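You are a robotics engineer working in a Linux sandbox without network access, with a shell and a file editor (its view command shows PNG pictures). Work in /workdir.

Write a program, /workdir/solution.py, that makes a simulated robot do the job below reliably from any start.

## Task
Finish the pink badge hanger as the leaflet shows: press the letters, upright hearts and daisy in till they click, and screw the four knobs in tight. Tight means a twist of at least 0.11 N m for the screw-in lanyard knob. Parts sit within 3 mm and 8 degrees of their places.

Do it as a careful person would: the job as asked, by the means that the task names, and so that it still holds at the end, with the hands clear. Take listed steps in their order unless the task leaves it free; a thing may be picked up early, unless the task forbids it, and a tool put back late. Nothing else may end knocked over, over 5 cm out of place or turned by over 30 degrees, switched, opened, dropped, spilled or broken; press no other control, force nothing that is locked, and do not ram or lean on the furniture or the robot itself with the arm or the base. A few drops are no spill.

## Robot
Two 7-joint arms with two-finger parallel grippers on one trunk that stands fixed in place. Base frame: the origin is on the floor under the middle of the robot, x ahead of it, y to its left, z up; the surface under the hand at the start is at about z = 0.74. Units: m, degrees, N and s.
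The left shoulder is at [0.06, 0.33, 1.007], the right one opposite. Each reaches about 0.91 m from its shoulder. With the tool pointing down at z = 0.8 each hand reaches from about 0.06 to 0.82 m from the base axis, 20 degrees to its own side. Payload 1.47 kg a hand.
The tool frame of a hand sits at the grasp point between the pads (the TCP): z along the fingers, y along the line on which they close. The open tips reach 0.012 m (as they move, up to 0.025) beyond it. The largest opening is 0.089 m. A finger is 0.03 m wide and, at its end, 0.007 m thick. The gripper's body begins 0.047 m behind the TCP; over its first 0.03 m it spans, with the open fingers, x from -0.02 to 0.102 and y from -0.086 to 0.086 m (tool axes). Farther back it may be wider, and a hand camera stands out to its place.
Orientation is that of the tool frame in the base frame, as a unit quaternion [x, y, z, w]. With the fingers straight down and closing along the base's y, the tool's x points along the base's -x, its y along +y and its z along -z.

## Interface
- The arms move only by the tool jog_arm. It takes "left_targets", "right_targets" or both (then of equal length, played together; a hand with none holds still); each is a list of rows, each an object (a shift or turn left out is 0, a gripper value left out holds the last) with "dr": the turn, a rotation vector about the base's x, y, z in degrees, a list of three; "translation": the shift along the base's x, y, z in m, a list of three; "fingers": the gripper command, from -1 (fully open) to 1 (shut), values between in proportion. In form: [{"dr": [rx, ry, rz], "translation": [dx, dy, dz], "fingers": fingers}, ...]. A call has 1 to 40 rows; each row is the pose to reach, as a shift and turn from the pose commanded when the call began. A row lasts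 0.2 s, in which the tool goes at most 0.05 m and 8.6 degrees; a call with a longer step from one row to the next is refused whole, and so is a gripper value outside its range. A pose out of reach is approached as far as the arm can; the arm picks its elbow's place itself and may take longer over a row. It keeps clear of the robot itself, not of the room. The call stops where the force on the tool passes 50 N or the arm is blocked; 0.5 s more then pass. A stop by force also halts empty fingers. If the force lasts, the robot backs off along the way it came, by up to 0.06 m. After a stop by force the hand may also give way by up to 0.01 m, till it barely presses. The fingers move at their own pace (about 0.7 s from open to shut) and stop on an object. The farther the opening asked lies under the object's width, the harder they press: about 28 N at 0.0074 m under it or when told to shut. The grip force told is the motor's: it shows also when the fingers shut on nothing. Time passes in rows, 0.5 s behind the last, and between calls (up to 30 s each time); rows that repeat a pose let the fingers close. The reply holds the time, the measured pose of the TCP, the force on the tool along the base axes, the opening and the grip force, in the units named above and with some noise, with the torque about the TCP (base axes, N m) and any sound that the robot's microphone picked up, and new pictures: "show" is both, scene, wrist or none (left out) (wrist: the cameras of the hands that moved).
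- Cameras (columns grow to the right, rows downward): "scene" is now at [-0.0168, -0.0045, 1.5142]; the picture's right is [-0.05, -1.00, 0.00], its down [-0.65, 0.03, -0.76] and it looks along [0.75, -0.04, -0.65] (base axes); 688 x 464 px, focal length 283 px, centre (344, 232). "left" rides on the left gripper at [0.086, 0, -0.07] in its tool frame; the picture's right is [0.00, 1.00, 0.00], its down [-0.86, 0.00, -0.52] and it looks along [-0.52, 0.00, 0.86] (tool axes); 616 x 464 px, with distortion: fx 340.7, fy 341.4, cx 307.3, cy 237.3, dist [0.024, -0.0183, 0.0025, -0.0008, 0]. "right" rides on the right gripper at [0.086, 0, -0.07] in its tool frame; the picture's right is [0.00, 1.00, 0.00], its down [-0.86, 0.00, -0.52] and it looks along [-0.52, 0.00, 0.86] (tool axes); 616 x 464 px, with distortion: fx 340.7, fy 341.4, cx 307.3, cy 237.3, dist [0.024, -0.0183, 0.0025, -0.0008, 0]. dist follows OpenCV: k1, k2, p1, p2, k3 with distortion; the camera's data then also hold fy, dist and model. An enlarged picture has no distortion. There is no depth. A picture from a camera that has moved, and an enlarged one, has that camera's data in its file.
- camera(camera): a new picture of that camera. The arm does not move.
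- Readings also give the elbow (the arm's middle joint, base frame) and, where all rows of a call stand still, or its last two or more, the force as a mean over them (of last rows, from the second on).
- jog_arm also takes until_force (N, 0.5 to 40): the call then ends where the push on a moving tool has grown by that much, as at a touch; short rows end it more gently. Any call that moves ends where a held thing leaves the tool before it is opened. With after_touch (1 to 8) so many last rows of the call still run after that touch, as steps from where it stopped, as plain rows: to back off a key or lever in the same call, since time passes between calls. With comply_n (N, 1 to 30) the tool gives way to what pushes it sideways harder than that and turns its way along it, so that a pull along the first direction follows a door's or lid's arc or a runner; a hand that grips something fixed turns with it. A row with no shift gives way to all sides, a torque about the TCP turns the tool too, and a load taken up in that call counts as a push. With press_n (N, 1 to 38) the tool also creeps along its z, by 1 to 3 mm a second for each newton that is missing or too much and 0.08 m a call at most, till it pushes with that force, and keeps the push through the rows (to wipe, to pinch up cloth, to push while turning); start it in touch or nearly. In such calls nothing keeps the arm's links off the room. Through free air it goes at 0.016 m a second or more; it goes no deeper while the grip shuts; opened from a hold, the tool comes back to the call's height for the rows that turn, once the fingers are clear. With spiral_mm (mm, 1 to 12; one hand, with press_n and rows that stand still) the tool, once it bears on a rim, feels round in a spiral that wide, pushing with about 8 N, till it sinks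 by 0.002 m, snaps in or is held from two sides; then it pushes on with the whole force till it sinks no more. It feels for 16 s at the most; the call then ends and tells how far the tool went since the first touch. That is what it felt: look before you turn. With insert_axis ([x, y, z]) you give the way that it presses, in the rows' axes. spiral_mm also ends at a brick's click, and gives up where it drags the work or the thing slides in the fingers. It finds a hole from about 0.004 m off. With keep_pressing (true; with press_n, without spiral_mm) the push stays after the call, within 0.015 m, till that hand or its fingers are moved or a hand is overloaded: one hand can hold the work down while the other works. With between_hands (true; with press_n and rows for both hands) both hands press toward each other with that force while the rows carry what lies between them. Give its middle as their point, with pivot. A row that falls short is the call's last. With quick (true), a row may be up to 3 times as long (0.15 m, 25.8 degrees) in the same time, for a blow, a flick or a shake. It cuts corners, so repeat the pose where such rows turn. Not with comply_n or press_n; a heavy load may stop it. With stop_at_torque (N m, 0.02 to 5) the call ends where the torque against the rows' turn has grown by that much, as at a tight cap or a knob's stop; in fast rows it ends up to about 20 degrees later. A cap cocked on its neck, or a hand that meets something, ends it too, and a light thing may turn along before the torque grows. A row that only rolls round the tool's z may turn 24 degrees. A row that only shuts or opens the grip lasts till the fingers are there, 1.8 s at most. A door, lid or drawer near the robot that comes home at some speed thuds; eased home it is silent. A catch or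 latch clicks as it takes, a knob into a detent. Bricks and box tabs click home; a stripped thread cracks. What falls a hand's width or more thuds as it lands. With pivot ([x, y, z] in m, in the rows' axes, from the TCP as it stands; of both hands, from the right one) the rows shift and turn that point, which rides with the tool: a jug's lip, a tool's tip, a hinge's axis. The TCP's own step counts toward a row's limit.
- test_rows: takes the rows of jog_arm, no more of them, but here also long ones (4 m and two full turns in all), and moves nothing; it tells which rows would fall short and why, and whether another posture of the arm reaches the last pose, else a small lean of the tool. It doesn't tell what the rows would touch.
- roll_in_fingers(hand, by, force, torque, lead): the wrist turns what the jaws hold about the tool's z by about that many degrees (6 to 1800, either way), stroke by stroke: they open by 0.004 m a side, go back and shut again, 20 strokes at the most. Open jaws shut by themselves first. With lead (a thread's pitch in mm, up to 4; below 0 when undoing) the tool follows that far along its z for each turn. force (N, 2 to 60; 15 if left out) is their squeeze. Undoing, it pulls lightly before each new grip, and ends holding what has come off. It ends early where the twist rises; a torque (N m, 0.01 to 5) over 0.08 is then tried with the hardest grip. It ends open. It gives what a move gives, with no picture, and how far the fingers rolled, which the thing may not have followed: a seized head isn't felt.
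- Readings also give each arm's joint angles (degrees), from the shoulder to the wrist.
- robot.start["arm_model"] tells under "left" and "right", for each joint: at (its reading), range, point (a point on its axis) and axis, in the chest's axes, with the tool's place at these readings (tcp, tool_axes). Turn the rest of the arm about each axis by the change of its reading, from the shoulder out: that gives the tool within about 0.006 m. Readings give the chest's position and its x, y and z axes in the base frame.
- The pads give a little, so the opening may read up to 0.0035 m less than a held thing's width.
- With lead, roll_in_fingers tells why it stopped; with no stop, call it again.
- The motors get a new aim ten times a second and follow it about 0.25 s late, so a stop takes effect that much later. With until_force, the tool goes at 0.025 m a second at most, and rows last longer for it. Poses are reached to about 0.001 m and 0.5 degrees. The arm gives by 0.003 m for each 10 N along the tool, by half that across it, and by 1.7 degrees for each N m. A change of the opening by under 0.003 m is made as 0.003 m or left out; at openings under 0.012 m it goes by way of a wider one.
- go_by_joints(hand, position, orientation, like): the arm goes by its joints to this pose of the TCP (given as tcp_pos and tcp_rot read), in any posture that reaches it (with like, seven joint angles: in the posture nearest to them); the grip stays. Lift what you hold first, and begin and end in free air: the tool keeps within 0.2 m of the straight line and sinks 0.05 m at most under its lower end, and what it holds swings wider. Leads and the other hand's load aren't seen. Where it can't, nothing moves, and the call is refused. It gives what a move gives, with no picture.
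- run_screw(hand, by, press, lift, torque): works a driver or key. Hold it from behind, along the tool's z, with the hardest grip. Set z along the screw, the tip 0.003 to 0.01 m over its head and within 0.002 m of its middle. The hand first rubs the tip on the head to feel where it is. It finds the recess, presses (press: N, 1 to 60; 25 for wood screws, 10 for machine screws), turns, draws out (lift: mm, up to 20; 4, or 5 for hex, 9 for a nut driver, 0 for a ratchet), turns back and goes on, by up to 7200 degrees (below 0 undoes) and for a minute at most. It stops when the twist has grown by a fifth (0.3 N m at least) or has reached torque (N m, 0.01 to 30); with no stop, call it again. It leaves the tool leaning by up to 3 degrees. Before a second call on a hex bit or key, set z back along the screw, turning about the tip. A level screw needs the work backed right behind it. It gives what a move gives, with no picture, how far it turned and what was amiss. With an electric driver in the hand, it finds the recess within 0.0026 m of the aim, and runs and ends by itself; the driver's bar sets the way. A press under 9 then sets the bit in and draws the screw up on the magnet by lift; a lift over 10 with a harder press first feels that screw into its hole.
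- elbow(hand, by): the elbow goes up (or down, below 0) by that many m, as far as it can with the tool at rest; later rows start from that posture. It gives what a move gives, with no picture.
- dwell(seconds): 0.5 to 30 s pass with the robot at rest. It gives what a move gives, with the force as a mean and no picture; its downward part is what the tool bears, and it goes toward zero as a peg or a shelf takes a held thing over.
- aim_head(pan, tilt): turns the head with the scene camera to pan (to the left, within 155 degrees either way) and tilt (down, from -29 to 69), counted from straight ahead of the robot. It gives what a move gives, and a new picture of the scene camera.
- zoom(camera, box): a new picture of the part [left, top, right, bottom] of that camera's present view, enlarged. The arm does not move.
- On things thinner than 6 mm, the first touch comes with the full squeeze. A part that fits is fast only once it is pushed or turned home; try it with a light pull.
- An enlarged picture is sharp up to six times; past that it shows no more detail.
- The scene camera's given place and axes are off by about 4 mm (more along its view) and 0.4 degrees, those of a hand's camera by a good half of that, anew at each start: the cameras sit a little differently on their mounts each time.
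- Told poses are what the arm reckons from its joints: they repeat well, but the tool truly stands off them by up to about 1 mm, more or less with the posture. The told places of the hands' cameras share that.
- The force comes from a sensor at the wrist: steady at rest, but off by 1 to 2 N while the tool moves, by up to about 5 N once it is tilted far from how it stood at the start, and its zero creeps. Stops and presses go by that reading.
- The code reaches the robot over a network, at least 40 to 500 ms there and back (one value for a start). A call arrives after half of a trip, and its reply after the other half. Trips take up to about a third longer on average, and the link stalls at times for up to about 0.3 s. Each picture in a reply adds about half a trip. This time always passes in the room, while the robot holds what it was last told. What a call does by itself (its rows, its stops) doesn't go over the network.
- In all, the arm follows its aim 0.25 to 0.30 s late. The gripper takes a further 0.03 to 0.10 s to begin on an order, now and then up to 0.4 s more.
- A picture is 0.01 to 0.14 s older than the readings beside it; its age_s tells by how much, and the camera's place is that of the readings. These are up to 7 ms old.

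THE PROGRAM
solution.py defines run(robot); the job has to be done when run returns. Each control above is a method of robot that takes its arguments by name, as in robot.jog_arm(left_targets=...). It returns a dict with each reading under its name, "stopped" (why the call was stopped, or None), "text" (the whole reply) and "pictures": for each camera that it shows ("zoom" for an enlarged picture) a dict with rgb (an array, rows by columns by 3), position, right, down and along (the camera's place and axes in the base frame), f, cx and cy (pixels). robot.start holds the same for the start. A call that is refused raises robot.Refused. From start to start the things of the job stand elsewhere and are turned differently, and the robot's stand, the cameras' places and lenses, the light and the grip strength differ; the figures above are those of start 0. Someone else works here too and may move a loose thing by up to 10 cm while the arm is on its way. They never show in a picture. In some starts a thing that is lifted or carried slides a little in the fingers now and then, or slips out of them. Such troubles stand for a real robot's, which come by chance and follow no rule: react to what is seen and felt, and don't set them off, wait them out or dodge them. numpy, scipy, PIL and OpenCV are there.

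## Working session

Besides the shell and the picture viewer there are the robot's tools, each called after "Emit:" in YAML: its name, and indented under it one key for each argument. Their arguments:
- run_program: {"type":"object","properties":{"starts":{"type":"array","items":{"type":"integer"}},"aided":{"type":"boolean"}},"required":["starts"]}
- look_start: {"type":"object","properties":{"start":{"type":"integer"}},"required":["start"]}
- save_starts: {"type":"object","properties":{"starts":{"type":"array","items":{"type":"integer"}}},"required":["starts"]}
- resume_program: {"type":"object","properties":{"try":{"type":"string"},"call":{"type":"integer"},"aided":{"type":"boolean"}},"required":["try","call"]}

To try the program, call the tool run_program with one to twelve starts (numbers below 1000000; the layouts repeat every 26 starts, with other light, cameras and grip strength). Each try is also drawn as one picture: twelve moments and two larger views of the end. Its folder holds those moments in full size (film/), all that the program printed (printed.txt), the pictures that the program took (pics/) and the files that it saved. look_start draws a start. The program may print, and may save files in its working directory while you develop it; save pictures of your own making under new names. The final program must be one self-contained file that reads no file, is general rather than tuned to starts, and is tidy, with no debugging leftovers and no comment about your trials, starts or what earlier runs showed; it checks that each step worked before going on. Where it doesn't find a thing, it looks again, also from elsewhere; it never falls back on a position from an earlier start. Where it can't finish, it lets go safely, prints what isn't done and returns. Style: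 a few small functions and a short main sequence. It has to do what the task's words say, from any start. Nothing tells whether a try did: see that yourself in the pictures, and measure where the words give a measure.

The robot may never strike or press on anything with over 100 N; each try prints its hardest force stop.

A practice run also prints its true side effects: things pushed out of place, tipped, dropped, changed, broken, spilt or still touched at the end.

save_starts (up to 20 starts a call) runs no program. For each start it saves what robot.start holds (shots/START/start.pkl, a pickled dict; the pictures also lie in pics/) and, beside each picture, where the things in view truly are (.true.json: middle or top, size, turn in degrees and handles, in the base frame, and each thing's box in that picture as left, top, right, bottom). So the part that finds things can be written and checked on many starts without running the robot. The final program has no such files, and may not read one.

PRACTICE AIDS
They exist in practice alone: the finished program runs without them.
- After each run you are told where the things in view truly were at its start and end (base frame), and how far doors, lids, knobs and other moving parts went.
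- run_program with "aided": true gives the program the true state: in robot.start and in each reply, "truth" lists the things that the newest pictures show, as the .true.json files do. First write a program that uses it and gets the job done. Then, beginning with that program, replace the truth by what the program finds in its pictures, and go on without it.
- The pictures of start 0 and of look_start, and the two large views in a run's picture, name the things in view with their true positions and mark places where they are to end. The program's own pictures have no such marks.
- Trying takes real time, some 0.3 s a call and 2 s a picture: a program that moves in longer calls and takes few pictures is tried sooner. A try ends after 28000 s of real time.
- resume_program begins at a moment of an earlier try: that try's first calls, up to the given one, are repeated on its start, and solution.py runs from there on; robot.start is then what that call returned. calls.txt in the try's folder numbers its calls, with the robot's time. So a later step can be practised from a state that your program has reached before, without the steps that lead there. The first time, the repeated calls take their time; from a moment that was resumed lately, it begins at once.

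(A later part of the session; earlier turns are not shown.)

```bash
cd /workdir; cat src/1_head.py src/3_shapes.py src/5_arm.py
```

```text
"""Finishes the badge hanger: presses in the letters, hearts and daisy, then screws in the four knobs.

Each part is found with the cameras by fitting its shape to the picture's edges. A grip is planned that lets it go
straight into its holes; where there is none, it is set down in a better pose and taken anew.
Poses are 4 x 4 matrices, lengths are in metres and angles in radians unless said otherwise.
"""
from collections import namedtuple
from contextlib import suppress
from functools import lru_cache, partial
from types import SimpleNamespace

import sys; sys.path.insert(0, '/workdir/dev')  # dev
from devlog import trace, note, keep  # dev
import cv2
import numpy as np
from numpy.linalg import inv, norm
from scipy import ndimage, sparse
from scipy.optimize import least_squares
from scipy.spatial import ConvexHull, KDTree
from scipy.spatial.transform import Rotation

cv2.setNumThreads(1)
MM = 0.001
DEG = np.pi / 180
UP = np.array([0.0, 0.0, 1.0])
NOTHING = np.zeros((0, 3))
RANDOM = np.random.default_rng(0)

# The kit, in mm. The board's frame lies in the middle of the plaque's face: x to the letters' tops, y left, z up.
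LETTERS = ("B", "A", "D", "G", "E", "S")
THICKNESS, PEG_LENGTH, THREAD_START, THREAD_PITCH = 13.6 * MM, 8.7 * MM, 6 * MM, 1 * MM
TIGHT = 0.17  # N m: safely over the 0.11 that is asked for
MOST_TRIES = 16
PEG_PROFILE = [(0, -8.7), (1.9, -8.7), (3, -7.2), (3, 0)]
STUD_PROFILE = [(0, -8.5), (2, -8.5), (2.8, -7.5), (2.8, 0)]
KNOB_PROFILE = [(0, 0), (9, 0), (9, 3.3), (5.9, 8.5), (5.5, 24.5), (12.5, 29.3), (12.5, 40.5), (9, 44), (0, 44)]
PEG_OFFSET = {"B": (12, 0), "A": (0, 11.2), "D": (12, 0), "G": (20, 0), "E": (12, 0), "S": (20, 0)}
PLACES = [("B", 28.5, 140.4), ("A", 20.5, 76.45), ("D", 28.5, 39.45), ("G", 28.5, -25.5), ("E", 28.5, -64.5),
          ("S", 28.5, -127.5), ("heart", 28.5, 172), ("heart", 28.5, -172), ("daisy", -35.5, 0),
          ("knob", -35.5, 140), ("knob", -35.5, 65), ("knob", -35.5, -65), ("knob", -35.5, -140)]
RACK_HOLES, RACK_TOP = [(145.6, y) for y in (105, 35, -35, -105)], -7.5
TRAY_HOLES, TRAY_TOP = [(30.7, -362), (-9.3, -362), (95.7, -362), (41.6, -299), (41.6, -275), (-18.3, -279), (-40.7, -279),
                        (95.7, 362), (-29.4, 267), (-29.4, 307), (135.5, 287), (67.6, 300), (43.7, 300), (22.5, 374),
                        (-1.3, 374)], -7.7
# The work board's blocks as (x from, x to, y from, y to, top), each mirrored to the other side.
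BLOCKS = [(-115, 205, 0, 400, -19), (78, 90, 0, 156, -11), (-90, -78, 0, 156, -11), (-20, 20, 226, 238, -11),
          (-65, 165, 255, 395, TRAY_TOP), (130, 161, 0, 130, RACK_TOP),
          (-77, 77, 0, 190, 0), (-62, 62, 0, 197, 0), (-49, 49, 0, 209, 0), (-38, 38, 0, 218, 0), (-24, 24, 0, 225, 0)]
TABLE, WALL, LEFT_END = -28, -610, 645
LEAFLET = (239, -197, 227, 263, 0.567)  # its foot's x, y from, y to, its height and how it leans back
PLAQUE_HEIGHT = 0.74 - TABLE * MM


class Trouble(Exception):
    """A step didn't work out."""


class NoGrip(Trouble):
    """The fingers can't get at a part."""


class Lost(Trouble):
    """A part is nowhere to be seen."""


# ---------------------------------------------------------------- poses and shapes

def unit(v):
    return v / np.maximum(norm(v, axis=-1, keepdims=True), 1e-12)


def pose(R=np.eye(3), p=np.zeros(3)):
    T = np.zeros(np.broadcast_shapes(np.shape(R)[:-2], np.shape(p)[:-1]) + (4, 4))
    T[..., :3, :3], T[..., :3, 3], T[..., 3, 3] = R, p, 1
    return T


def apply(T, points):
    return points @ np.swapaxes(T[..., :3, :3], -1, -2) + T[..., None, :3, 3]


def shifted(T, by):
    return pose(T[..., :3, :3], T[..., :3, 3] + by)


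def turn(axis, angle):
    """Rotations about axis 0, 1 or 2, for an angle or an array of them."""
    i, j = (axis + 1) % 3, (axis + 2) % 3
    R = np.zeros(np.shape(angle) + (3, 3))
    R[..., axis, axis] = 1
    R[..., i, i] = R[..., j, j] = np.cos(angle)
    R[..., j, i] = np.sin(angle)
    R[..., i, j] = -R[..., j, i]
    return R


def facing(direction):
    """A rotation whose z runs along the direction."""
    x, y, z = np.moveaxis(unit(direction), -1, 0)
    return turn(2, np.arctan2(y, x)) @ turn(1, np.arccos(z))


def rotvec(R):
    return Rotation.from_matrix(R[..., :3, :3]).as_rotvec()


def grid(*axes):
    """All combinations of the axes' values, one to a row."""
    return np.stack(np.meshgrid(*axes, indexing="ij"), -1).reshape(-1, len(axes))


def face_rings(kind):
    if kind == "daisy":
        arc = np.linspace(-73, 73, 8)[:-1] * DEG
        petal = np.c_[10.7 + 5.3 * np.cos(arc), 5.3 * np.sin(arc)] * MM
        return [np.vstack([petal @ turn(2, k * 45 * DEG)[:2, :2].T for k in range(8)])]
    return [np.array([p.split(",") for p in ring.split()], float) * 0.1 * MM for ring in OUTLINES[kind].split("|")]


def prism_edges(ring, step=1.2 * MM):
    """Rows of (point, tangent, both faces' normals, length) along the edges of an extruded ring."""
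    ring = np.c_[ring, np.zeros(len(ring))]
    side = np.roll(ring, -1, 0) - ring
    tangent = unit(side)
    normal = np.cross(tangent, UP)
    arc = np.r_[0, np.cumsum(norm(side, axis=1))]
    at = np.arange(step / 2, arc[-1], step)
    i = np.searchsorted(arc, at) - 1
    rim, up = ring[i] + tangent[i] * (at - arc[i])[:, None], np.tile(UP, (len(i), 1))
    rows = [np.c_[rim + z * UP, tangent[i], sign * up, normal[i], np.full(len(i), step)]
            for z, sign in ((0, -1), (THICKNESS, 1))]
    for z in (np.arange(8) + 0.5) * THICKNESS / 8:
        rows.append(np.c_[ring + z * UP, 0 * ring + UP, np.roll(normal, 1, 0), normal, np.full(len(ring), THICKNESS / 8)])
    return np.vstack(rows)


def lathe_edges(profile, centre, count):
    """The same for a profile of (radius, height) that is turned about z."""
    corners = np.array([(r, 0, z) for r, z in profile]) * MM
    side = np.diff(corners, axis=0)
    normal = np.cross([0, 1, 0], unit(side))
    rows = [np.r_[corners[i], 0, 1, 0, normal[i - 1], normal[i], 2 * np.pi * corners[i, 0] / count]
            for i in range(1, len(side))]
    half = turn(2, np.pi / count)
    for start, along, n in zip(corners, side, normal):
        pieces = int(np.ceil(norm(along) / (1.5 * MM))) if along[2] else 0
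        rows += [np.r_[start + along * (k + 0.5) / pieces, unit(along), n @ half, half @ n, norm(along) / pieces]
                 for k in range(pieces)]
    rows = np.array(rows)
    spun = np.einsum("kij,nvj->knvi", turn(2, np.arange(count) * 2 * np.pi / count), rows[:, :12].reshape(-1, 4, 3))
    spun[:, :, 0] += centre
    return np.c_[spun.reshape(-1, 12), np.tile(rows[:, 12], count)]


def peg_centres(kind):
    offset = np.r_[PEG_OFFSET.get(kind, (0, 0)), 0] * MM
    return np.unique([offset, -offset], axis=0)


class Shape:
    """A part's edges and solid. The origin is where its pegs leave the body; z points away from them."""
    CELL = 0.5 * MM
    MARCH = np.r_[np.arange(1, 8, 1.0), np.arange(8, 50, 3.0)] * MM

    def __init__(self, kind):
        self.kind, self.pegs = kind, peg_centres(kind)
        self.family = "letter" if kind in LETTERS else kind
        self.symmetry = {"S": 2, "daisy": 8, "knob": 360}.get(kind, 1)
        self.twins = pose(turn(2, np.linspace(0, 2 * np.pi, min(self.symmetry, 24), endpoint=False)))
        self.rings = [] if kind == "knob" else face_rings(kind)
        body = np.vstack([prism_edges(ring) for ring in self.rings] or [lathe_edges(KNOB_PROFILE, 0, 36)])
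        profile = STUD_PROFILE if kind == "knob" else PEG_PROFILE
        edges = np.vstack([body] + [lathe_edges(profile, peg, 16) for peg in self.pegs])
        self.points, self.tangent, self.left, self.right = np.split(edges[:, :12], 4, axis=1)
        self.length, self.is_body = edges[:, 12], np.arange(len(edges)) < len(body)
        self.sharp = np.sum(self.left * self.right, 1) < np.cos(35 * DEG)
        self.centre = (body[:, :3].min(0) + body[:, :3].max(0)) / 2
        self.corner = self.points.min(0) - 2 * MM
        self.solid = self.voxels(profile)
        self.surface = self.points[np.unique(np.round(self.points / (2.5 * MM)), axis=0, return_index=True)[1]]

    def voxels(self, peg_profile):
        x, y, z = (np.arange(a, b + 2 * MM, self.CELL) for a, b in zip(self.corner, self.points.max(0)))

        def turned(profile, centre):
            radius, height = np.array(profile).T * MM
            return np.hypot(x[:, None, None] - centre[0], y[:, None] - centre[1]) < np.interp(z, height, radius, 0, 0)

        if self.rings:
            face = np.zeros((len(x), len(y)), np.uint8)
            cv2.fillPoly(face, [np.int32((r - self.corner[:2])[:, ::-1] / self.CELL * 16) for r in self.rings], 1, 8, 4)
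            solid = (face[:, :, None] > 0) & (z >= 0) & (z <= THICKNESS)
        else:
            solid = turned(KNOB_PROFILE, (0, 0))
        for peg in self.pegs:
            solid |= turned(peg_profile, peg)
        return ndimage.binary_erosion(solid)

    def holds(self, points):
        index = ((points - self.corner) / self.CELL + 0.5).astype(np.intp)
        return self.solid.ravel()[np.ravel_multi_index(np.moveaxis(index, -1, 0), self.solid.shape, mode="clip")]

    def seen_edges(self, eye):
        """The edge points that show from the eye, and for each whether it borders on the background."""
        ray = unit(eye - self.points)
        a, b = np.einsum("ij,ij->i", self.left, ray), np.einsum("ij,ij->i", self.right, ray)
        rim = a * b < 0
        i = np.flatnonzero(rim | (self.sharp & (np.minimum(a, b) > 0.12)))
        i = i[~self.holds(self.points[i, None] + ray[i, None] * self.MARCH[:, None]).any(1)]
        return i, rim[i] & ~self.holds(self.points[i, None] - ray[i, None] * self.MARCH[::2, None]).any(1)


shape_of = lru_cache(None)(Shape)
Part = namedtuple("Part", "shape pose")


def middle(part):
    return apply(part.pose, part.shape.centre[None])[0]


def outline(part):
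    return apply(part.pose, part.shape.surface)


def twist(M):
    """How far a rotation turns about z."""
    return np.arctan2(M[1, 0] - M[0, 1], M[0, 0] + M[1, 1])


def turn_between(shape, A, B):
    """The angle between two orientations of the shape, its symmetry left aside."""
    M, step = A[:3, :3].T @ B[:3, :3], 2 * np.pi / shape.symmetry
    return np.hypot(np.arccos(np.clip(M[2, 2], -1, 1)), (twist(M) + step / 2) % step - step / 2)


def aligned(part, like):
    """The same part, its pose turned by the shape's symmetry so as to be most like the other pose."""
    step = 2 * np.pi / part.shape.symmetry
    return Part(part.shape, part.pose @ pose(turn(2, step * np.round(twist(inv(part.pose) @ like) / step))))


def differs(part, other, shift, angle):
    return (part.shape is not other.shape or norm(middle(part) - middle(other)) > shift
            or turn_between(part.shape, part.pose, other.pose) > angle)


# ---------------------------------------------------------------- the arms and the room

SIDE = {"left": 1.0, "right": -1.0}
LIMITS = np.array([[-175, -116, -175, -3, -175, -95, -175], [175, 118, 175, 181, 175, 178, 175]]) * DEG
UPPER_ARM, FOREARM, HAND = np.array([[52.5, 0, 293], [-77.5, 0, 342.5], [-76, 0, 246.8]]) * MM
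CAMERA, CAMERA_AXIS = np.array([0.086, 0, -0.07]), unit(np.array([-0.52, 0, 0.86]))
FULL_OPENING, PAD_WIDTH, PAD_LENGTH, GAP = 88.8 * MM, 30 * MM, 39 * MM, 3 * MM


def shoulder(hand):
    return np.array([0.06, 0.33 * SIDE[hand], 1.007])


def forward(hand, q):
    """The tool's pose, the elbow and the wrist for joint angles."""
    q = np.moveaxis(q * [-SIDE[hand], 1, -SIDE[hand], 1, -SIDE[hand], 1, -SIDE[hand]], -1, 0)
    upper = turn(2, q[0]) @ turn(1, q[1]) @ turn(2, q[2])
    fore = upper @ turn(1, q[3])
    last = fore @ turn(2, q[4]) @ turn(1, q[5])
    elbow = shoulder(hand) + upper @ UPPER_ARM
    wrist = elbow + fore @ FOREARM
    return pose(last @ turn(2, q[6] + np.pi), wrist + last @ HAND), elbow, wrist


def postures(hand, T, room, step=8):
    """Joint angles for tool poses, by steps of the last joint, and how awkward each is (infinite if it won't do)."""
    s, q7 = -SIDE[hand], np.tile(np.arange(-164, 165, step), 2) * DEG
    last = T[..., None, :3, :3] @ turn(2, -s * q7 - np.pi)
    wrist = T[..., None, :3, 3] - last @ HAND
    reach, a, b = wrist - shoulder(hand), norm(UPPER_ARM), norm(FOREARM)
    q4 = np.arccos(np.clip((np.sum(reach ** 2, -1) - a * a - b * b) / (2 * a * b), -1, 1))
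    q4 += np.arctan2(*UPPER_ARM[::2]) - np.arctan2(*FOREARM[::2])
    x4, _, z4 = np.moveaxis(FOREARM + UPPER_ARM @ turn(1, q4), -1, 0)
    x6, y6, z6 = np.moveaxis(np.einsum("...ji,...j->...i", last, reach), -1, 0)
    cosine = z4 / np.hypot(x6, z6)
    q6 = np.repeat([1, -1], len(q7) // 2) * np.arccos(np.clip(cosine, -1, 1)) - np.arctan2(x6, z6)
    q5 = np.arctan2(0, x4) - np.arctan2(y6, x6 * np.cos(q6) + z6 * np.sin(q6))
    upper = last @ turn(1, -q6) @ turn(2, -q5) @ turn(1, -q4)
    lean = np.where(upper[..., 0, 2] - upper[..., 2, 0] < 0, -1, 1)
    q1 = np.arctan2(lean * upper[..., 1, 2], lean * upper[..., 0, 2])
    q3 = np.arctan2(lean * upper[..., 2, 1], -lean * upper[..., 2, 0])
    q2 = lean * np.arccos(np.clip(upper[..., 2, 2], -1, 1))
    q = (np.stack([s * q1, q2, s * q3, q4, s * q5, q6, q7 + 0 * q1], -1) + np.pi) % (2 * np.pi) - np.pi
    elbow = shoulder(hand) + upper @ UPPER_ARM
    spare = np.minimum(q - LIMITS[0], LIMITS[1] - q).min(-1)
    stretch = np.max([norm(reach + by, axis=-1) for by in (0, 0.06 * UP, -0.05 * T[..., None, :3, 2])], 0)
    cost = 3 * (1.3 - elbow[..., 2]) + 0.3 * q[..., 4] ** 2 + 3 * np.maximum(0.45 - spare, 0)
    cost += 2 * np.clip(0.35 - q[..., 5], 0, 0.7) + 40 * np.maximum(stretch - 0.61, 0)
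    good = (abs(cosine) < 1) & (spare > 9 * DEG) & (stretch < 0.642) & room.admits(hand, elbow, wrist)
    return q, np.where(good, cost, np.inf)


def finger_tip(width):
    """How far the fingers reach beyond the TCP at an opening."""
    return np.sqrt((56.4 * MM) ** 2 - ((width - 17 * MM) / 2) ** 2) - 31 * MM


def gripper_model():
    """Points on the gripper as rows of (x, y, z, y's share of the opening, z's share of the tip, room to keep)."""
    pad = np.vstack([grid(np.linspace(-15, 15, 5), [0, 10], [0]), grid([-15, 15], [0, 10], [-7, -15, -26, -39])])
    finger = np.vstack([grid([-8, 8], [16], [-9, -22]), grid([-13, 13], [20], [-36, -48])])
    linkage = grid([-15, 15], [52], [-38, -60])
    body = np.vstack([grid([-25, 25], [0, 18, 36, 50], [-47]), grid([-38, 38], [0, 25, 50], [-75, -150]),
                      grid([-58], [0, 25], [-82, -120]), [(55, 13, -62), (75, 13, -62), (100, 13, -65), (111, 13, -78),
                                                          (111, 13, -98)], grid([-45, 45], [45], [-200, -290])])
    half = np.vstack([np.c_[points * MM, np.tile(rest, (len(points), 1))] for points, rest in (
        (pad, (0.5, 1, 1.2 * MM)), (finger, (0.5, 1, 2 * MM)), (linkage, (0.44, 0, 4 * MM)), (body, (0, 0, 7 * MM)))])
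    return np.vstack([half, half * [1, -1, 1, -1, 1, 1]])


GRIPPER = gripper_model()


class Room:
    """The heights of the table, the board and the parts, all grown sideways by a margin."""
    CORNER, SIZE, MARGIN = np.array([0.0, -1.0]), (1100, 1900), np.array([-1.5, 1.5])

    def __init__(self, board, parts):
        self.board, self.wall = board, board[1, 3] + WALL * MM
        self.map = np.full(self.SIZE, board[2, 3] + TABLE * MM, np.float32)
        foot, right, left, height, lean = LEAFLET
        blocks = [(x0, x1, *sorted((y0 * s, y1 * s)), top) for x0, x1, y0, y1, top in BLOCKS for s in (1, -1)]
        blocks += [(foot - 7 + h * lean - min(h / 4, 20), 600, right - 10, left + 10, TABLE + h + 5) for h in range(0, height, 5)]
        blocks += [(-600, 600, LEFT_END, 1200, 240), (-600, 600, -1200, WALL + 40, 2000)]
        for x0, x1, y0, y1, top in blocks:
            corners = grid([x0, x1] + self.MARGIN, [y0, y1] + self.MARGIN, [0])[[0, 1, 3, 2]] * MM
            cv2.fillConvexPoly(self.map, self.cells(apply(board, corners))[:, ::-1].copy(), board[2, 3] + top * MM)
        for part in parts:
            points = apply(part.pose, part.shape.surface)
            for (row, column), z in zip(self.cells(points).tolist(), points[:, 2]):
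                patch = self.map[max(row - 3, 0):row + 4, max(column - 3, 0):column + 4]
                np.maximum(patch, z, out=patch)

    def cells(self, points):
        return ((points[..., :2] - self.CORNER) / MM + 0.5).astype(np.int32)

    def above(self, points):
        """How high the points are over what lies under them."""
        return points[..., 2] - self.map.ravel()[np.ravel_multi_index(np.moveaxis(self.cells(points), -1, 0), self.SIZE, "clip")]

    def clearance(self, T, width):
        """The height to spare under the gripper at these poses, as it holds that width or opens by the gap."""
        width = np.asarray(width)[..., None]
        points = np.stack(np.broadcast_arrays(GRIPPER[:, 0], GRIPPER[:, 1] + GRIPPER[:, 3] * width,
                                              GRIPPER[:, 2] + GRIPPER[:, 4] * finger_tip(width)), -1)
        return (self.above(apply(T, points)) - GRIPPER[:, 5]).min(-1)

    def admits(self, hand, elbow, wrist):
        """Whether elbow and wrist keep off the wall, the table, the trunk and the other arm's side."""
        return ((elbow[..., 1] > self.wall + 0.155) & (elbow[..., 1] * SIDE[hand] > 0.12) & (elbow[..., 2] > 1.0)
                & (wrist[..., 1] > self.wall + 0.12) & (wrist[..., 1] * SIDE[hand] > -0.19) & (wrist[..., 0] > 0.2)
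                & (self.above(wrist) > 0.1))
```

```bash
cd /workdir; cat src/6_plan.py
```

```text
# ---------------------------------------------------------------- planning grips and stops on the way

Stop = namedtuple("Stop", "role pose")  # role: "place" on the plaque, "hole" of the rack or a tray, or "table"
REGRIP_COST, MOST_DROP = 6.0, 12 * MM


class Grips:
    """Ways to pinch a shape across its outline: tool poses in its frame, by orientation and by offset."""
    PITCHES = np.arange(-180, 180, 10) * DEG
    OFFSETS = grid([-10, -5, 0, 5, 10], [0], [-3, -1, 1, 3, 5, 8, 11]) * MM

    def __init__(self, shape):
        if shape.rings:
            outline, levels = shape.points[shape.is_body & (shape.points[:, 2] == 0)], np.linspace(0, THICKNESS, 7)
            outline = np.vstack([outline, np.c_[shape.rings[0], 0 * shape.rings[0][:, 0]]])
        else:
            (radius, low), (_, high) = np.array(KNOB_PROFILE[5:7]) * MM
            outline, levels = np.array([[0, -radius, 0], [0, radius, 0]]), np.linspace(low, high, 7)
        angles = np.arange(0, 360 / shape.symmetry, 7.5 if shape.family == "letter" else 11.25) * DEG
        ways = [self.across(outline @ turn(2, angle), levels, turn(2, angle)) for angle in angles]
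        self.pose, self.width, self.cost, self.lever = (np.concatenate(column) for column in zip(*ways))
        useful = np.isfinite(self.cost).any(1)
        for name, column in vars(self).items():
            setattr(self, name, column[useful])

    def across(self, outline, levels, frame):
        """The grips that close along the frame's y: their poses, widths, weakness and lever on the pegs."""
        low, high = outline[:, 1].min(), outline[:, 1].max()
        sides = [outline[abs(outline[:, 1] - y) < 0.3 * MM, 0] for y in (low, high)]
        middle = np.array([np.mean([(x.min(), x.max()) for x in sides]), (low + high) / 2, levels.mean()])
        R = turn(1, self.PITCHES + np.pi)
        tips = middle + self.OFFSETS @ R.transpose(0, 2, 1)
        holds, starts, ends = [], [], []
        for x in sides:
            touch = (grid(x, [0], levels) - tips[:, :, None]) @ R[:, None]
            depth = np.minimum(PAD_WIDTH / 2 - abs(touch[..., 0]), -touch[..., 2]).reshape(tips.shape[:2] + (len(x), -1))
            holds.append(np.clip(depth.max(2) / (4 * MM), 0, 1).mean(-1))
            starts.append(np.where(depth.max(3) > MM, x, 1).min(-1))
            ends.append(np.where(depth.max(3) > MM, x, -1).max(-1))
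        hold, start, end = np.min(holds, 0), np.max(starts, 0), np.min(ends, 0)
        skew = np.maximum(start - end, 0) / (high - low)
        breadth = np.max(np.subtract(ends, starts), 0).clip(0)
        cost = 1.5 / np.maximum(hold, 0.01) + 15 * skew + 1.5 / (1 + breadth / (5 * MM)) + 40 * abs(self.OFFSETS[:, 0])
        poses = pose(frame) @ pose(R[:, None], tips - R[:, None, :, 2] * finger_tip(high - low))
        return (np.float32(poses), np.full(hold.shape, high - low), np.where((hold > 0.2) & (skew < 0.16), cost, np.inf),
                abs(start + end) / 2)


grips_of = lru_cache(None)(Grips)


@lru_cache(None)
def resting_poses(shape):
    """The poses in which the shape lies steadily on the level z = 0, with its middle over the origin."""
    centre = shape.corner + np.argwhere(shape.solid).mean(0) * shape.CELL
    hull = ConvexHull(shape.points - centre)
    corners, found = hull.points[hull.vertices], []
    nudges = np.vstack([turn(2, np.arange(16) * np.pi / 8) @ turn(1, lean * DEG) @ UP for lean in (7, 14, 21)])
    for *down, level in hull.equations[np.argsort(-hull.equations[:, 3])]:
        R = facing(-np.array(down))
        steady = (corners @ R @ -nudges.T).max(0).min() > -level * (1 if shape.rings else 0.99)
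        useful = R[2, 2] > 0.75 or abs(R[2, 2]) < 0.2
        if steady and useful and all(np.max(shape.twins[:, :3, :3] @ R[:, 2] @ T[2, :3]) < 0.97 for T in found):
            found.append(pose(R.T, -level * UP - centre @ R))
    return found


def free_spot(room):
    """The freest spot on the table that both arms reach well."""
    spots = grid([0.35, 0.32, 0.38], [0, 0.04, -0.04, 0.08, -0.08, 0.12, -0.12], [room.board[2, 3] + TABLE * MM])
    around = grid(np.arange(-70, 71, 5), np.arange(-70, 71, 5), [1]) * MM
    return spots[np.sum((room.above(spots[:, None] + around) < 0) / np.sum(around ** 2, 1), 1).argmin()]


def waystops(room, shape):
    """Where a part can be left to be taken anew: on the free spot, and a knob also in a spare hole."""
    spot = free_spot(room)
    stops = [Stop("table", pose(turn(2, k * np.pi / 4), spot) @ T) for T in resting_poses(shape) for k in range(8)]
    if shape.kind == "knob":
        holes = apply(room.board, spare_holes())
        free = room.above(holes[:, None] + grid(np.arange(-24, 25, 3), np.arange(-24, 25, 3), [1]) * MM).min(1) > 0
        stops += [Stop("hole", pose(p=hole)) for hole in holes[free]]
    return stops


def spare_holes():
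    return np.array([(*xy, RACK_TOP) for xy in RACK_HOLES] + [(*xy, TRAY_TOP) for xy in TRAY_HOLES]) * MM


def pose_costs(room, grips, T, drop):
    """The cost of each grip with each hand on a part at pose T, and the height that the gripper has to spare."""
    cost, spare = np.full((2,) + grips.cost.shape, np.inf, np.float32), np.full(grips.cost.shape, -np.inf)
    slope, sideways = -grips.pose[:, 0, :3, 2] @ T[2, :3], abs(grips.pose[:, 0, :3, 1] @ T[2, :3])
    downward = (slope > np.cos(72 * DEG)) & (sideways < np.sin(48 * DEG))
    row, column = np.nonzero(np.isfinite(grips.cost) & downward[:, None])
    for k in np.array_split(np.arange(len(row)), len(row) // 800 + 1):
        spare[row[k], column[k]] = room.clearance(T @ grips.pose[row[k], column[k]], grips.width[row[k], column[k]])
    i = np.flatnonzero(spare.max(1) > -drop)
    tight = np.where(spare[i] > -drop, 0.35 * np.maximum(1 - spare[i] / MM, 0), np.inf)
    tools = T @ grips.pose[i, (tight + grips.cost[i]).argmin(1)]
    for h, hand in enumerate(SIDE):
        cost[h, i] = (postures(hand, tools, room)[1].min(-1) + 4 * (1 - slope[i]) + 3 * sideways[i] ** 2)[:, None] + tight
    return cost, spare


class Access:
    """What it costs, by hand and grip, to bring a part to a stop and to take it from there."""

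    def __init__(self, room, shape, grips, stop):
        self.stop, self.twins = stop, shape.twins
        drop = {"table": MOST_DROP, "place": 2 * MM}.get(stop.role, 0)
        costs, spare = map(np.array, zip(*(pose_costs(room, grips, stop.pose @ twin, drop) for twin in self.twins)))
        self.bring, self.twin = costs.min(0), costs.argmin(0).astype(np.uint8)
        self.take = np.where(spare[:, None] > 0, costs, np.inf).min(0) + np.float32(grips.cost)
        if stop.role == "place":
            self.bring += 0.2 * grips.lever / MM + 4 * (1 + grips.pose[..., 2, 2])

    def pose(self, choice):
        return self.stop.pose @ self.twins[self.twin[choice]]


def best_stop(room, shape, grips, take, place, detour):
    """The (hand, orientation, offset) among the grips, and the stop for it, that lead to the place most easily."""
    ways = [Access(room, shape, grips, place)]
    totals = [take + ways[0].bring]
    if detour or not totals[0].min() < take.min() + min(ways[0].bring.min(), 3) + REGRIP_COST + 3:
        onward = [Access(room, shape, grips_of(shape), stop) for stop in [place] + waystops(room, shape)]
        best = onward[0].bring
        for _ in range(3):
            values = [0] + [min((way.take + best).min() + REGRIP_COST, 200) for way in onward[1:]]
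            for way, value in zip(onward, values):
                best = np.minimum(best, way.bring + value)
        values[0] = np.inf if detour else 0
        ways = onward if grips is grips_of(shape) else [Access(room, shape, grips, way.stop) for way in onward]
        totals = (take + way.bring + value for way, value in zip(ways, values))
    cost, choice, way = min(((total.min(), np.unravel_index(total.argmin(), total.shape), way)
                             for total, way in zip(totals, ways)), key=lambda option: option[0])
    note("  best stop", way.stop.role, cost, way.stop.pose[:3, 3], way.stop.pose[2, 2])  # dev
    if not np.isfinite(cost):
        raise NoGrip(f"no grip will do for the {shape.kind}")
    return choice, Stop(way.stop.role, way.pose(choice))


def plan_move(room, part, place, detour, whim):
    """The hand, its pose and opening on the part, and the stop to take it to. With a whim, other grips get a chance."""
    grips = grips_of(part.shape)
    source = Access(room, part.shape, grips, Stop("source", part.pose))
    take = source.take + np.float32(RANDOM.uniform(0, whim, source.take.shape))
    choice, stop = best_stop(room, part.shape, grips, take, place, detour)
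    grip = source.twins[source.twin[choice]] @ grips.pose[choice[1:]]
    stop = Stop(stop.role, stop.pose @ grips.pose[choice[1:]] @ inv(grip))
    return list(SIDE)[choice[0]], grip, grips.width[choice[1:]], stop


def plan_onward(room, hand, held, width, place, detour):
    """The best stop for a part as it now sits in the hand."""
    grip = SimpleNamespace(pose=inv(held.pose)[None, None], width=np.full((1, 1), width), cost=np.zeros((1, 1)), lever=0)
    take = np.where(np.array(list(SIDE)) == hand, 0, np.inf)[:, None, None]
    return best_stop(room, held.shape, grip, take, place, detour)[1]
```

```bash
cd /workdir; cat src/7_rig.py src/9a_job.py
```

```text
# ---------------------------------------------------------------- the robot

class Rig:
    """The robot, with its latest readings, its cameras' corrections and the room that it has to keep clear of."""

    def __init__(self, robot):
        self.robot, self.state, self.heard = robot, robot.start, ""
        self.mount = dict.fromkeys(("scene", *SIDE), np.eye(4))
        self.lens = {camera: View(picture) for camera, picture in robot.start["pictures"].items()}
        self.seat = {hand: inv(self.tool(hand)) @ self.lens[hand].told for hand in SIDE}
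        self.load = dict.fromkeys(SIDE, NOTHING)
        self.parked, self.room = set(), None

    def call(self, control, **arguments):
        """Runs a control and tells why it was stopped, if it was."""
        try:
            self.state = getattr(self.robot, control)(**arguments)
        except self.robot.Refused as reason:
            note("refused", control, arguments, self.joints(arguments.get("hand", "left")) / DEG)  # dev
            raise Trouble(f"{control} was refused: {reason}")
        self.heard += str(self.state.get("heard", ""))
        trace(self, control, arguments)  # dev
        return self.state["stopped"]

    def tool(self, hand):
        return pose(Rotation.from_quat(self.state[hand + "_tcp_rot"]).as_matrix(), self.state[hand + "_tcp_pos"])

    def joints(self, hand):
        return np.array(self.state[hand + "_joint angles"]) * DEG

    def width(self, hand):
        return self.state[hand + "_gripper_width"]

    def fingers(self, hand):
        """Points round each of the two fingers."""
        half, tip = self.width(hand) / 2, finger_tip(self.width(hand))
        return [apply(self.tool(hand), grid([-0.016, 0.016], [s * half, s * (half + 0.018)], [tip, -0.035])) for s in (1, -1)]

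    def jog(self, hand, rows, **options):
        return self.call("jog_arm", **{hand + "_targets": rows}, **options)

    def open(self, hand, width):
        if abs(width - self.width(hand)) > MM:
            self.jog(hand, [{"fingers": float(np.clip(1 - 2 * width / FULL_OPENING, -1, 1))}])

    def line(self, hand, T, step=20 * MM, **options):
        """Goes straight to a pose near by."""
        now = self.tool(hand)
        shift, spin = T[:3, 3] - now[:3, 3], rotvec(T[:3, :3] @ now[:3, :3].T) / DEG
        count = int(np.clip(max(norm(shift) / step, norm(spin) / 5) + 1, 1, 40))
        return self.jog(hand, [{"translation": (shift * k / count).tolist(), "dr": (spin * k / count).tolist()}
                               for k in range(1, count + 1)], **options)

    def shift(self, hand, by, step=20 * MM, **options):
        return self.line(hand, shifted(self.tool(hand), by), step, **options)

    def press(self, hand, force):
        """Pushes along the fingers, giving way sideways. The push stays till it is eased off by a smaller one."""
        return self.jog(hand, [{}] * 12, press_n=force, comply_n=2)

    def clear_posture(self, hand, T):
        """The best joint angles for the pose that can be reached through free air, if there are any."""
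        now = self.joints(hand)
        q, cost = postures(hand, T, self.room, 1)
        cost = cost + 0.25 * norm(q - now, axis=1)
        order = np.argsort(cost)[:np.isfinite(cost).sum()]
        for goal in q[order[::4][:12]]:
            tools, elbow, wrist = forward(hand, np.linspace(now, goal, 40))
            spare = self.room.clearance(tools, self.width(hand))
            spare = np.minimum(spare, self.room.above(apply(tools, self.load[hand])).min(1, initial=1))
            needed = np.clip(0.7 * np.linspace(spare[0], spare[-1], 40), 0, 40 * MM)
            if (spare > needed).all() and self.room.admits(hand, elbow, wrist)[3:].all():
                return goal
        return None

    def travel(self, hand, T):
        """Goes to a pose by the joints, as low as is safe, once the other arm is out of the way."""
        self.park(*(set(SIDE) - {hand}))
        self.parked.discard(hand)
        self.swing(hand, T)

    def go(self, hand, q, splits=2):
        """Goes to these joint angles, in halves if the whole way is refused, and comes to rest there."""
        T = forward(hand, q)[0]
        try:
            stopped = self.call("go_by_joints", hand=hand, position=T[:3, 3].tolist(), like=(q / DEG).tolist(),
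                                orientation=Rotation.from_matrix(T[:3, :3]).as_quat().tolist())
        except Trouble:
            if not splits:
                raise
            return self.go(hand, (self.joints(hand) + q) / 2, splits - 1) or self.go(hand, q, splits - 1)
        if abs(self.joints(hand) - q).max() > 15 * DEG: note("posture off", (self.joints(hand) - q) / DEG, q / DEG)  # dev
        return stopped or self.call("dwell", seconds=0.5)

    def swing(self, hand, T):
        for rise in (0, 0.03, 0.06, 0.1, 0.15, 0.2):
            above = shifted(T, rise * UP)
            q = self.clear_posture(hand, above)
            if q is not None:
                stopped = self.go(hand, q) or (rise and self.line(hand, T))
                if stopped:
                    raise Trouble(f"the {hand} arm was stopped: {stopped}")
                return
            if self.tool(hand)[2, 3] < T[2, 3] + rise + 0.03:
                self.shift(hand, 0.03 * UP)
        raise Trouble(f"the {hand} arm has no free way")

    def park(self, *hands):
        for hand in set(hands) - self.parked:
            y = 0.43 if hand == "left" else self.room.wall + 0.25
            self.swing(hand, pose(turn(2, SIDE[hand] * np.pi / 2) @ turn(0, np.pi), [0.33, y, 1.0]))
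            self.parked.add(hand)

    def aim(self, hand, point, distance, direction=-UP):
        """The best tool pose for looking at a point about that way, with its cost."""
        angles = grid(np.arange(0, 360, 30), [0, 15, 31, 45], np.arange(0, 360, 45)) * DEG
        angles = angles[(angles[:, 1] > 0) | (angles[:, 2] == 0)]
        R = turn(2, angles[:, 0]) @ turn(0, np.pi) @ turn(2, angles[:, 2]) @ turn(1, angles[:, 1]) @ turn(2, -angles[:, 2])
        tools = pose(R, point - R @ (CAMERA + distance * CAMERA_AXIS))
        q, cost = postures(hand, tools, self.room)
        cost = (cost + 0.25 * norm(q - self.joints(hand), axis=-1)).min(1) + 12 * (1 - R @ CAMERA_AXIS @ unit(direction))
        cost[self.room.clearance(tools, FULL_OPENING) < 35 * MM] = np.inf
        return cost.min(), tools[cost.argmin()]

    def look_at(self, hands, point, distance, direction=-UP):
        """Brings the handiest of these hands' cameras over a point."""
        aims = {hand: self.aim(hand, point, distance, direction) for hand in hands}
        hand = min(aims, key=lambda h: aims[h][0] + (h in self.parked))
        if not np.isfinite(aims[hand][0]):
            raise Trouble("no hand's camera gets there")
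        self.travel(hand, aims[hand][1])
        self.open(hand, FULL_OPENING)
        return hand

    def view(self, camera, points=None):
        """A new picture, enlarged to the points if any are given."""
        if points is None:
            return View(self.robot.camera(camera=camera)["pictures"][camera], self.mount[camera])
        return View(self.robot.zoom(camera=camera, box=self.frame(camera, points))["pictures"]["zoom"], self.mount[camera])

    def frame(self, camera, points):
        lens = self.lens[camera]
        lens.pose = (self.tool(camera) @ self.seat[camera] if camera in SIDE else lens.told) @ self.mount[camera]
        uv, size = lens.project(points), np.array(lens.rgb.shape[1::-1])
        half = np.clip(np.max(np.ptp(uv, axis=0) / size), 1 / 6, 0.99) * size / 2
        centre = np.clip((uv.min(0) + uv.max(0)) / 2, half, size - half)
        return np.r_[centre - half, centre + half].astype(int).tolist()


def ball(point, radius):
    return point + radius * unit(grid(*[[-1.0, 0, 1]] * 3))


# ---------------------------------------------------------------- the workplace

class Bench:
    """What is known of the board and of the parts, loose or fixed."""

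    def __init__(self, rig):
        self.rig, self.loose, self.fixed = rig, [], []
        self.board = self.locate_board()
        self.furnish()
        self.calibrate_cameras()

    def furnish(self, without=None):
        self.rig.room = Room(self.board, [part for part in self.loose + self.fixed if part is not without])
        return self.rig.room

    def board_views(self):
        rig = self.rig
        yield from (rig.lens[hand] for hand in ("right", "left"))
        for y in (0, -0.25, 0.25):
            yield rig.view("scene", grid([0.35, 0.8], [y - 0.3, y + 0.3], [PLAQUE_HEIGHT]))
        for hand, by in (("right", -0.1), ("left", -0.2), ("right", 0.1)):
            rig.shift(hand, np.array([0, by, 0]))
            yield rig.view(hand)

    def locate_board(self):
        for view in self.board_views():
            board = find_board(view)
            if board is not None:
                return board
        raise Trouble("the plaque isn't to be seen")

    def calibrate_cameras(self):
        """Looks at the plaque from three sides with each hand, then with the head."""
        rig, boards = self.rig, []
        for hand in ("right", "left"):
            point, views = apply(self.board, np.array([[0.01, 0.1 * (hand == "left"), 0]]))[0], []
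            for direction in ([0.5, 0, -1], [0, -0.6 * SIDE[hand], -1], [-0.3, 0, -1]):
                views.append(rig.view(rig.look_at([hand], point, 0.28, np.array(direction))))
            rig.mount[hand], board, misfit = calibrate(views, self.board, 0.02)
            note("calibrated", hand, rig.mount[hand][:3, 3] / MM, board[:3, 3] / MM, misfit)  # dev
            boards.append(board)
        self.board = pose(Rotation.from_matrix(np.array(boards)[:, :3, :3]).mean().as_matrix(), np.mean(boards, 0)[:3, 3])
        self.furnish()
        rig.park(*SIDE)
        rig.mount["scene"] = calibrate([rig.view("scene", apply(self.board, 1.2 * plaque_holes()))], self.board, 1e-4)[0]

    def places(self):
        return [Part(shape_of(kind), self.board @ pose(p=np.array([x, y, 0]) * MM)) for kind, x, y in PLACES]

    def missing(self, family, parts=None):
        """The kinds of that family that aren't among the parts, or else among all that are known."""
        kinds = [kind for kind, _, _ in PLACES if shape_of(kind).family == family]
        for part in self.loose + self.fixed if parts is None else parts:
            if part.shape.kind in kinds:
                kinds.remove(part.shape.kind)
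        return kinds

    def forget(self, part):
        """Strikes out what was known of the part, and of any other that was thought to lie there."""
        self.loose = [other for other in self.loose if norm(middle(part) - middle(other)) > 12 * MM
                      and not (other.shape is part.shape and part.shape.family == "letter")]

    def record(self, part, fixed=False):
        self.forget(part)
        (self.fixed if fixed else self.loose).append(part)
        self.furnish()

    def spots(self, view, *hands):
        covered = [finger for hand in hands for finger in self.rig.fingers(hand)]
        return spots_in(view, self.board, covered + [outline(part) for part in self.fixed])

    def identify(self, hand, kinds, point):
        """Looks at the point from above and from the sides, till it is clear what lies there and how."""
        rig, views, fits, direction = self.rig, [], [], -UP
        for turned in (0, 2.4, 0):
            views.append(rig.view(rig.look_at([hand], point, CLOSE_UP, direction), ball(point, 0.048)))
            fits = recognise([f.part for f in fits[:4]] + rough_parts(kinds, views[-1], point, 10), views)
            best = fits[0]
            rival = max([f.merit for f in fits if differs(f.part, best.part, 5 * MM, 12 * DEG)] + [0])
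            note("  found", best.part.shape.kind, "merit", best.merit, "rival", rival, "share", best.share, middle(best.part) / MM, "tilt", np.arccos(best.part.pose[2, 2]) / DEG, keep("close", views[-1], parts=[best.part]))  # dev
            if best.share < 0.3 or (views[1:] and best.merit > rival + 8):
                break
            point = middle(best.part) if best.share > 0.6 else point
            side = np.arctan(np.tan(np.arctan2(*best.part.pose[1::-1, 2]))) + turned + RANDOM.normal(0, 0.3)
            direction = np.array([0.7 * np.cos(side), 0.7 * np.sin(side), -1])
        new = all(norm(middle(best.part) - middle(other)) > 12 * MM for other in self.fixed)
        return best.part if best.share > 0.45 and best.merit > 0 and new else None

    def inspect(self, family, point):
        """Looks closely for a part of that family at or near the point, and notes it."""
        kinds = self.missing(family, self.fixed) if family == "letter" else [family]
        hand = self.rig.look_at(SIDE, point, CLOSE_UP)
        view = self.rig.view(hand)
        spots = [(norm(spot - point) / 0.12 - strength, spot) for strength, sort, spot in self.spots(view, hand)
                 if sort == family and self.is_new(spot, 0.02)]
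        note("inspect", family, hand, point, keep("wide", view), np.sort([s for s, p in spots])[:3])  # dev
        for rank, spot in sorted(spots + [(0.05, point)], key=lambda spot: spot[0])[:3]:
            part = self.identify(hand, kinds, spot) if rank < 0.7 else None
            if part:
                return self.record(part)

    def is_new(self, point, distance):
        return all(norm(point - middle(part)) > distance for part in self.loose)

    def survey(self):
        """Finds the loose parts with the head's camera, and takes a close look at those that are new."""
        rig, spots = self.rig, []
        rig.park(*SIDE)
        for side in (-1, 1):
            view = rig.view("scene", apply(self.board, grid([-0.3, 0.3], [-0.03 * side, 0.54 * side], [-0.02])))
            spots += [spot for spot in self.spots(view, *SIDE) if (spot[2][1] - self.board[1, 3]) * side > -0.01]
            keep("head", view)  # dev
        self.loose = [part for part in self.loose
                      if any(family == part.shape.family and norm(point - middle(part)) < 0.04 for _, family, point in spots)]
        self.furnish()
        self.follow_up(spots, 4)
        note("surveyed", [part.shape.kind for part in self.loose])  # dev

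    def follow_up(self, spots, rounds):
        """Inspects the strongest spots, from left to right, till nothing is missing or little hope is left."""
        spots = sorted(spots, key=lambda spot: -spot[0])
        for _ in range(rounds):
            spots = [spot for spot in spots if self.is_new(spot[2], 0.036)]
            batch = [spot for family in TINT for spot in [s for s in spots if s[1] == family][:len(self.missing(family))]]
            spots = [spot for spot in spots if not any(spot is other for other in batch)]
            for _, family, point in sorted(batch, key=lambda spot: -spot[2][1]):
                if self.missing(family) and self.is_new(point, 0.03):
                    with suppress(Trouble):
                        self.inspect(family, point)

    def sweep(self, point):
        """Searches round a point with a hand's camera."""
        hand = self.rig.look_at(SIDE, point, 0.3)
        self.follow_up(self.spots(self.rig.view(hand), hand), 1)

    def find(self, place):
        """The nearest loose part for a place. If none is known, the head looks for one, and then the hands do."""
        points = apply(self.board, grid([-0.15, 0.13], [0, 0.22, -0.22, 0.44, -0.44], [-0.02]))
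        searches = [self.survey] + [partial(self.sweep, point) for point in points]
        while not any(part.shape is place.shape for part in self.loose):
            if not searches:
                raise Lost(f"no {place.shape.kind} is to be seen")
            with suppress(Trouble):
                searches.pop(0)()
        return min((part for part in self.loose if part.shape is place.shape), key=lambda part: gap(part, place))


def gap(part, other):
    return KDTree(outline(part)).query(outline(other))[0].min()
```

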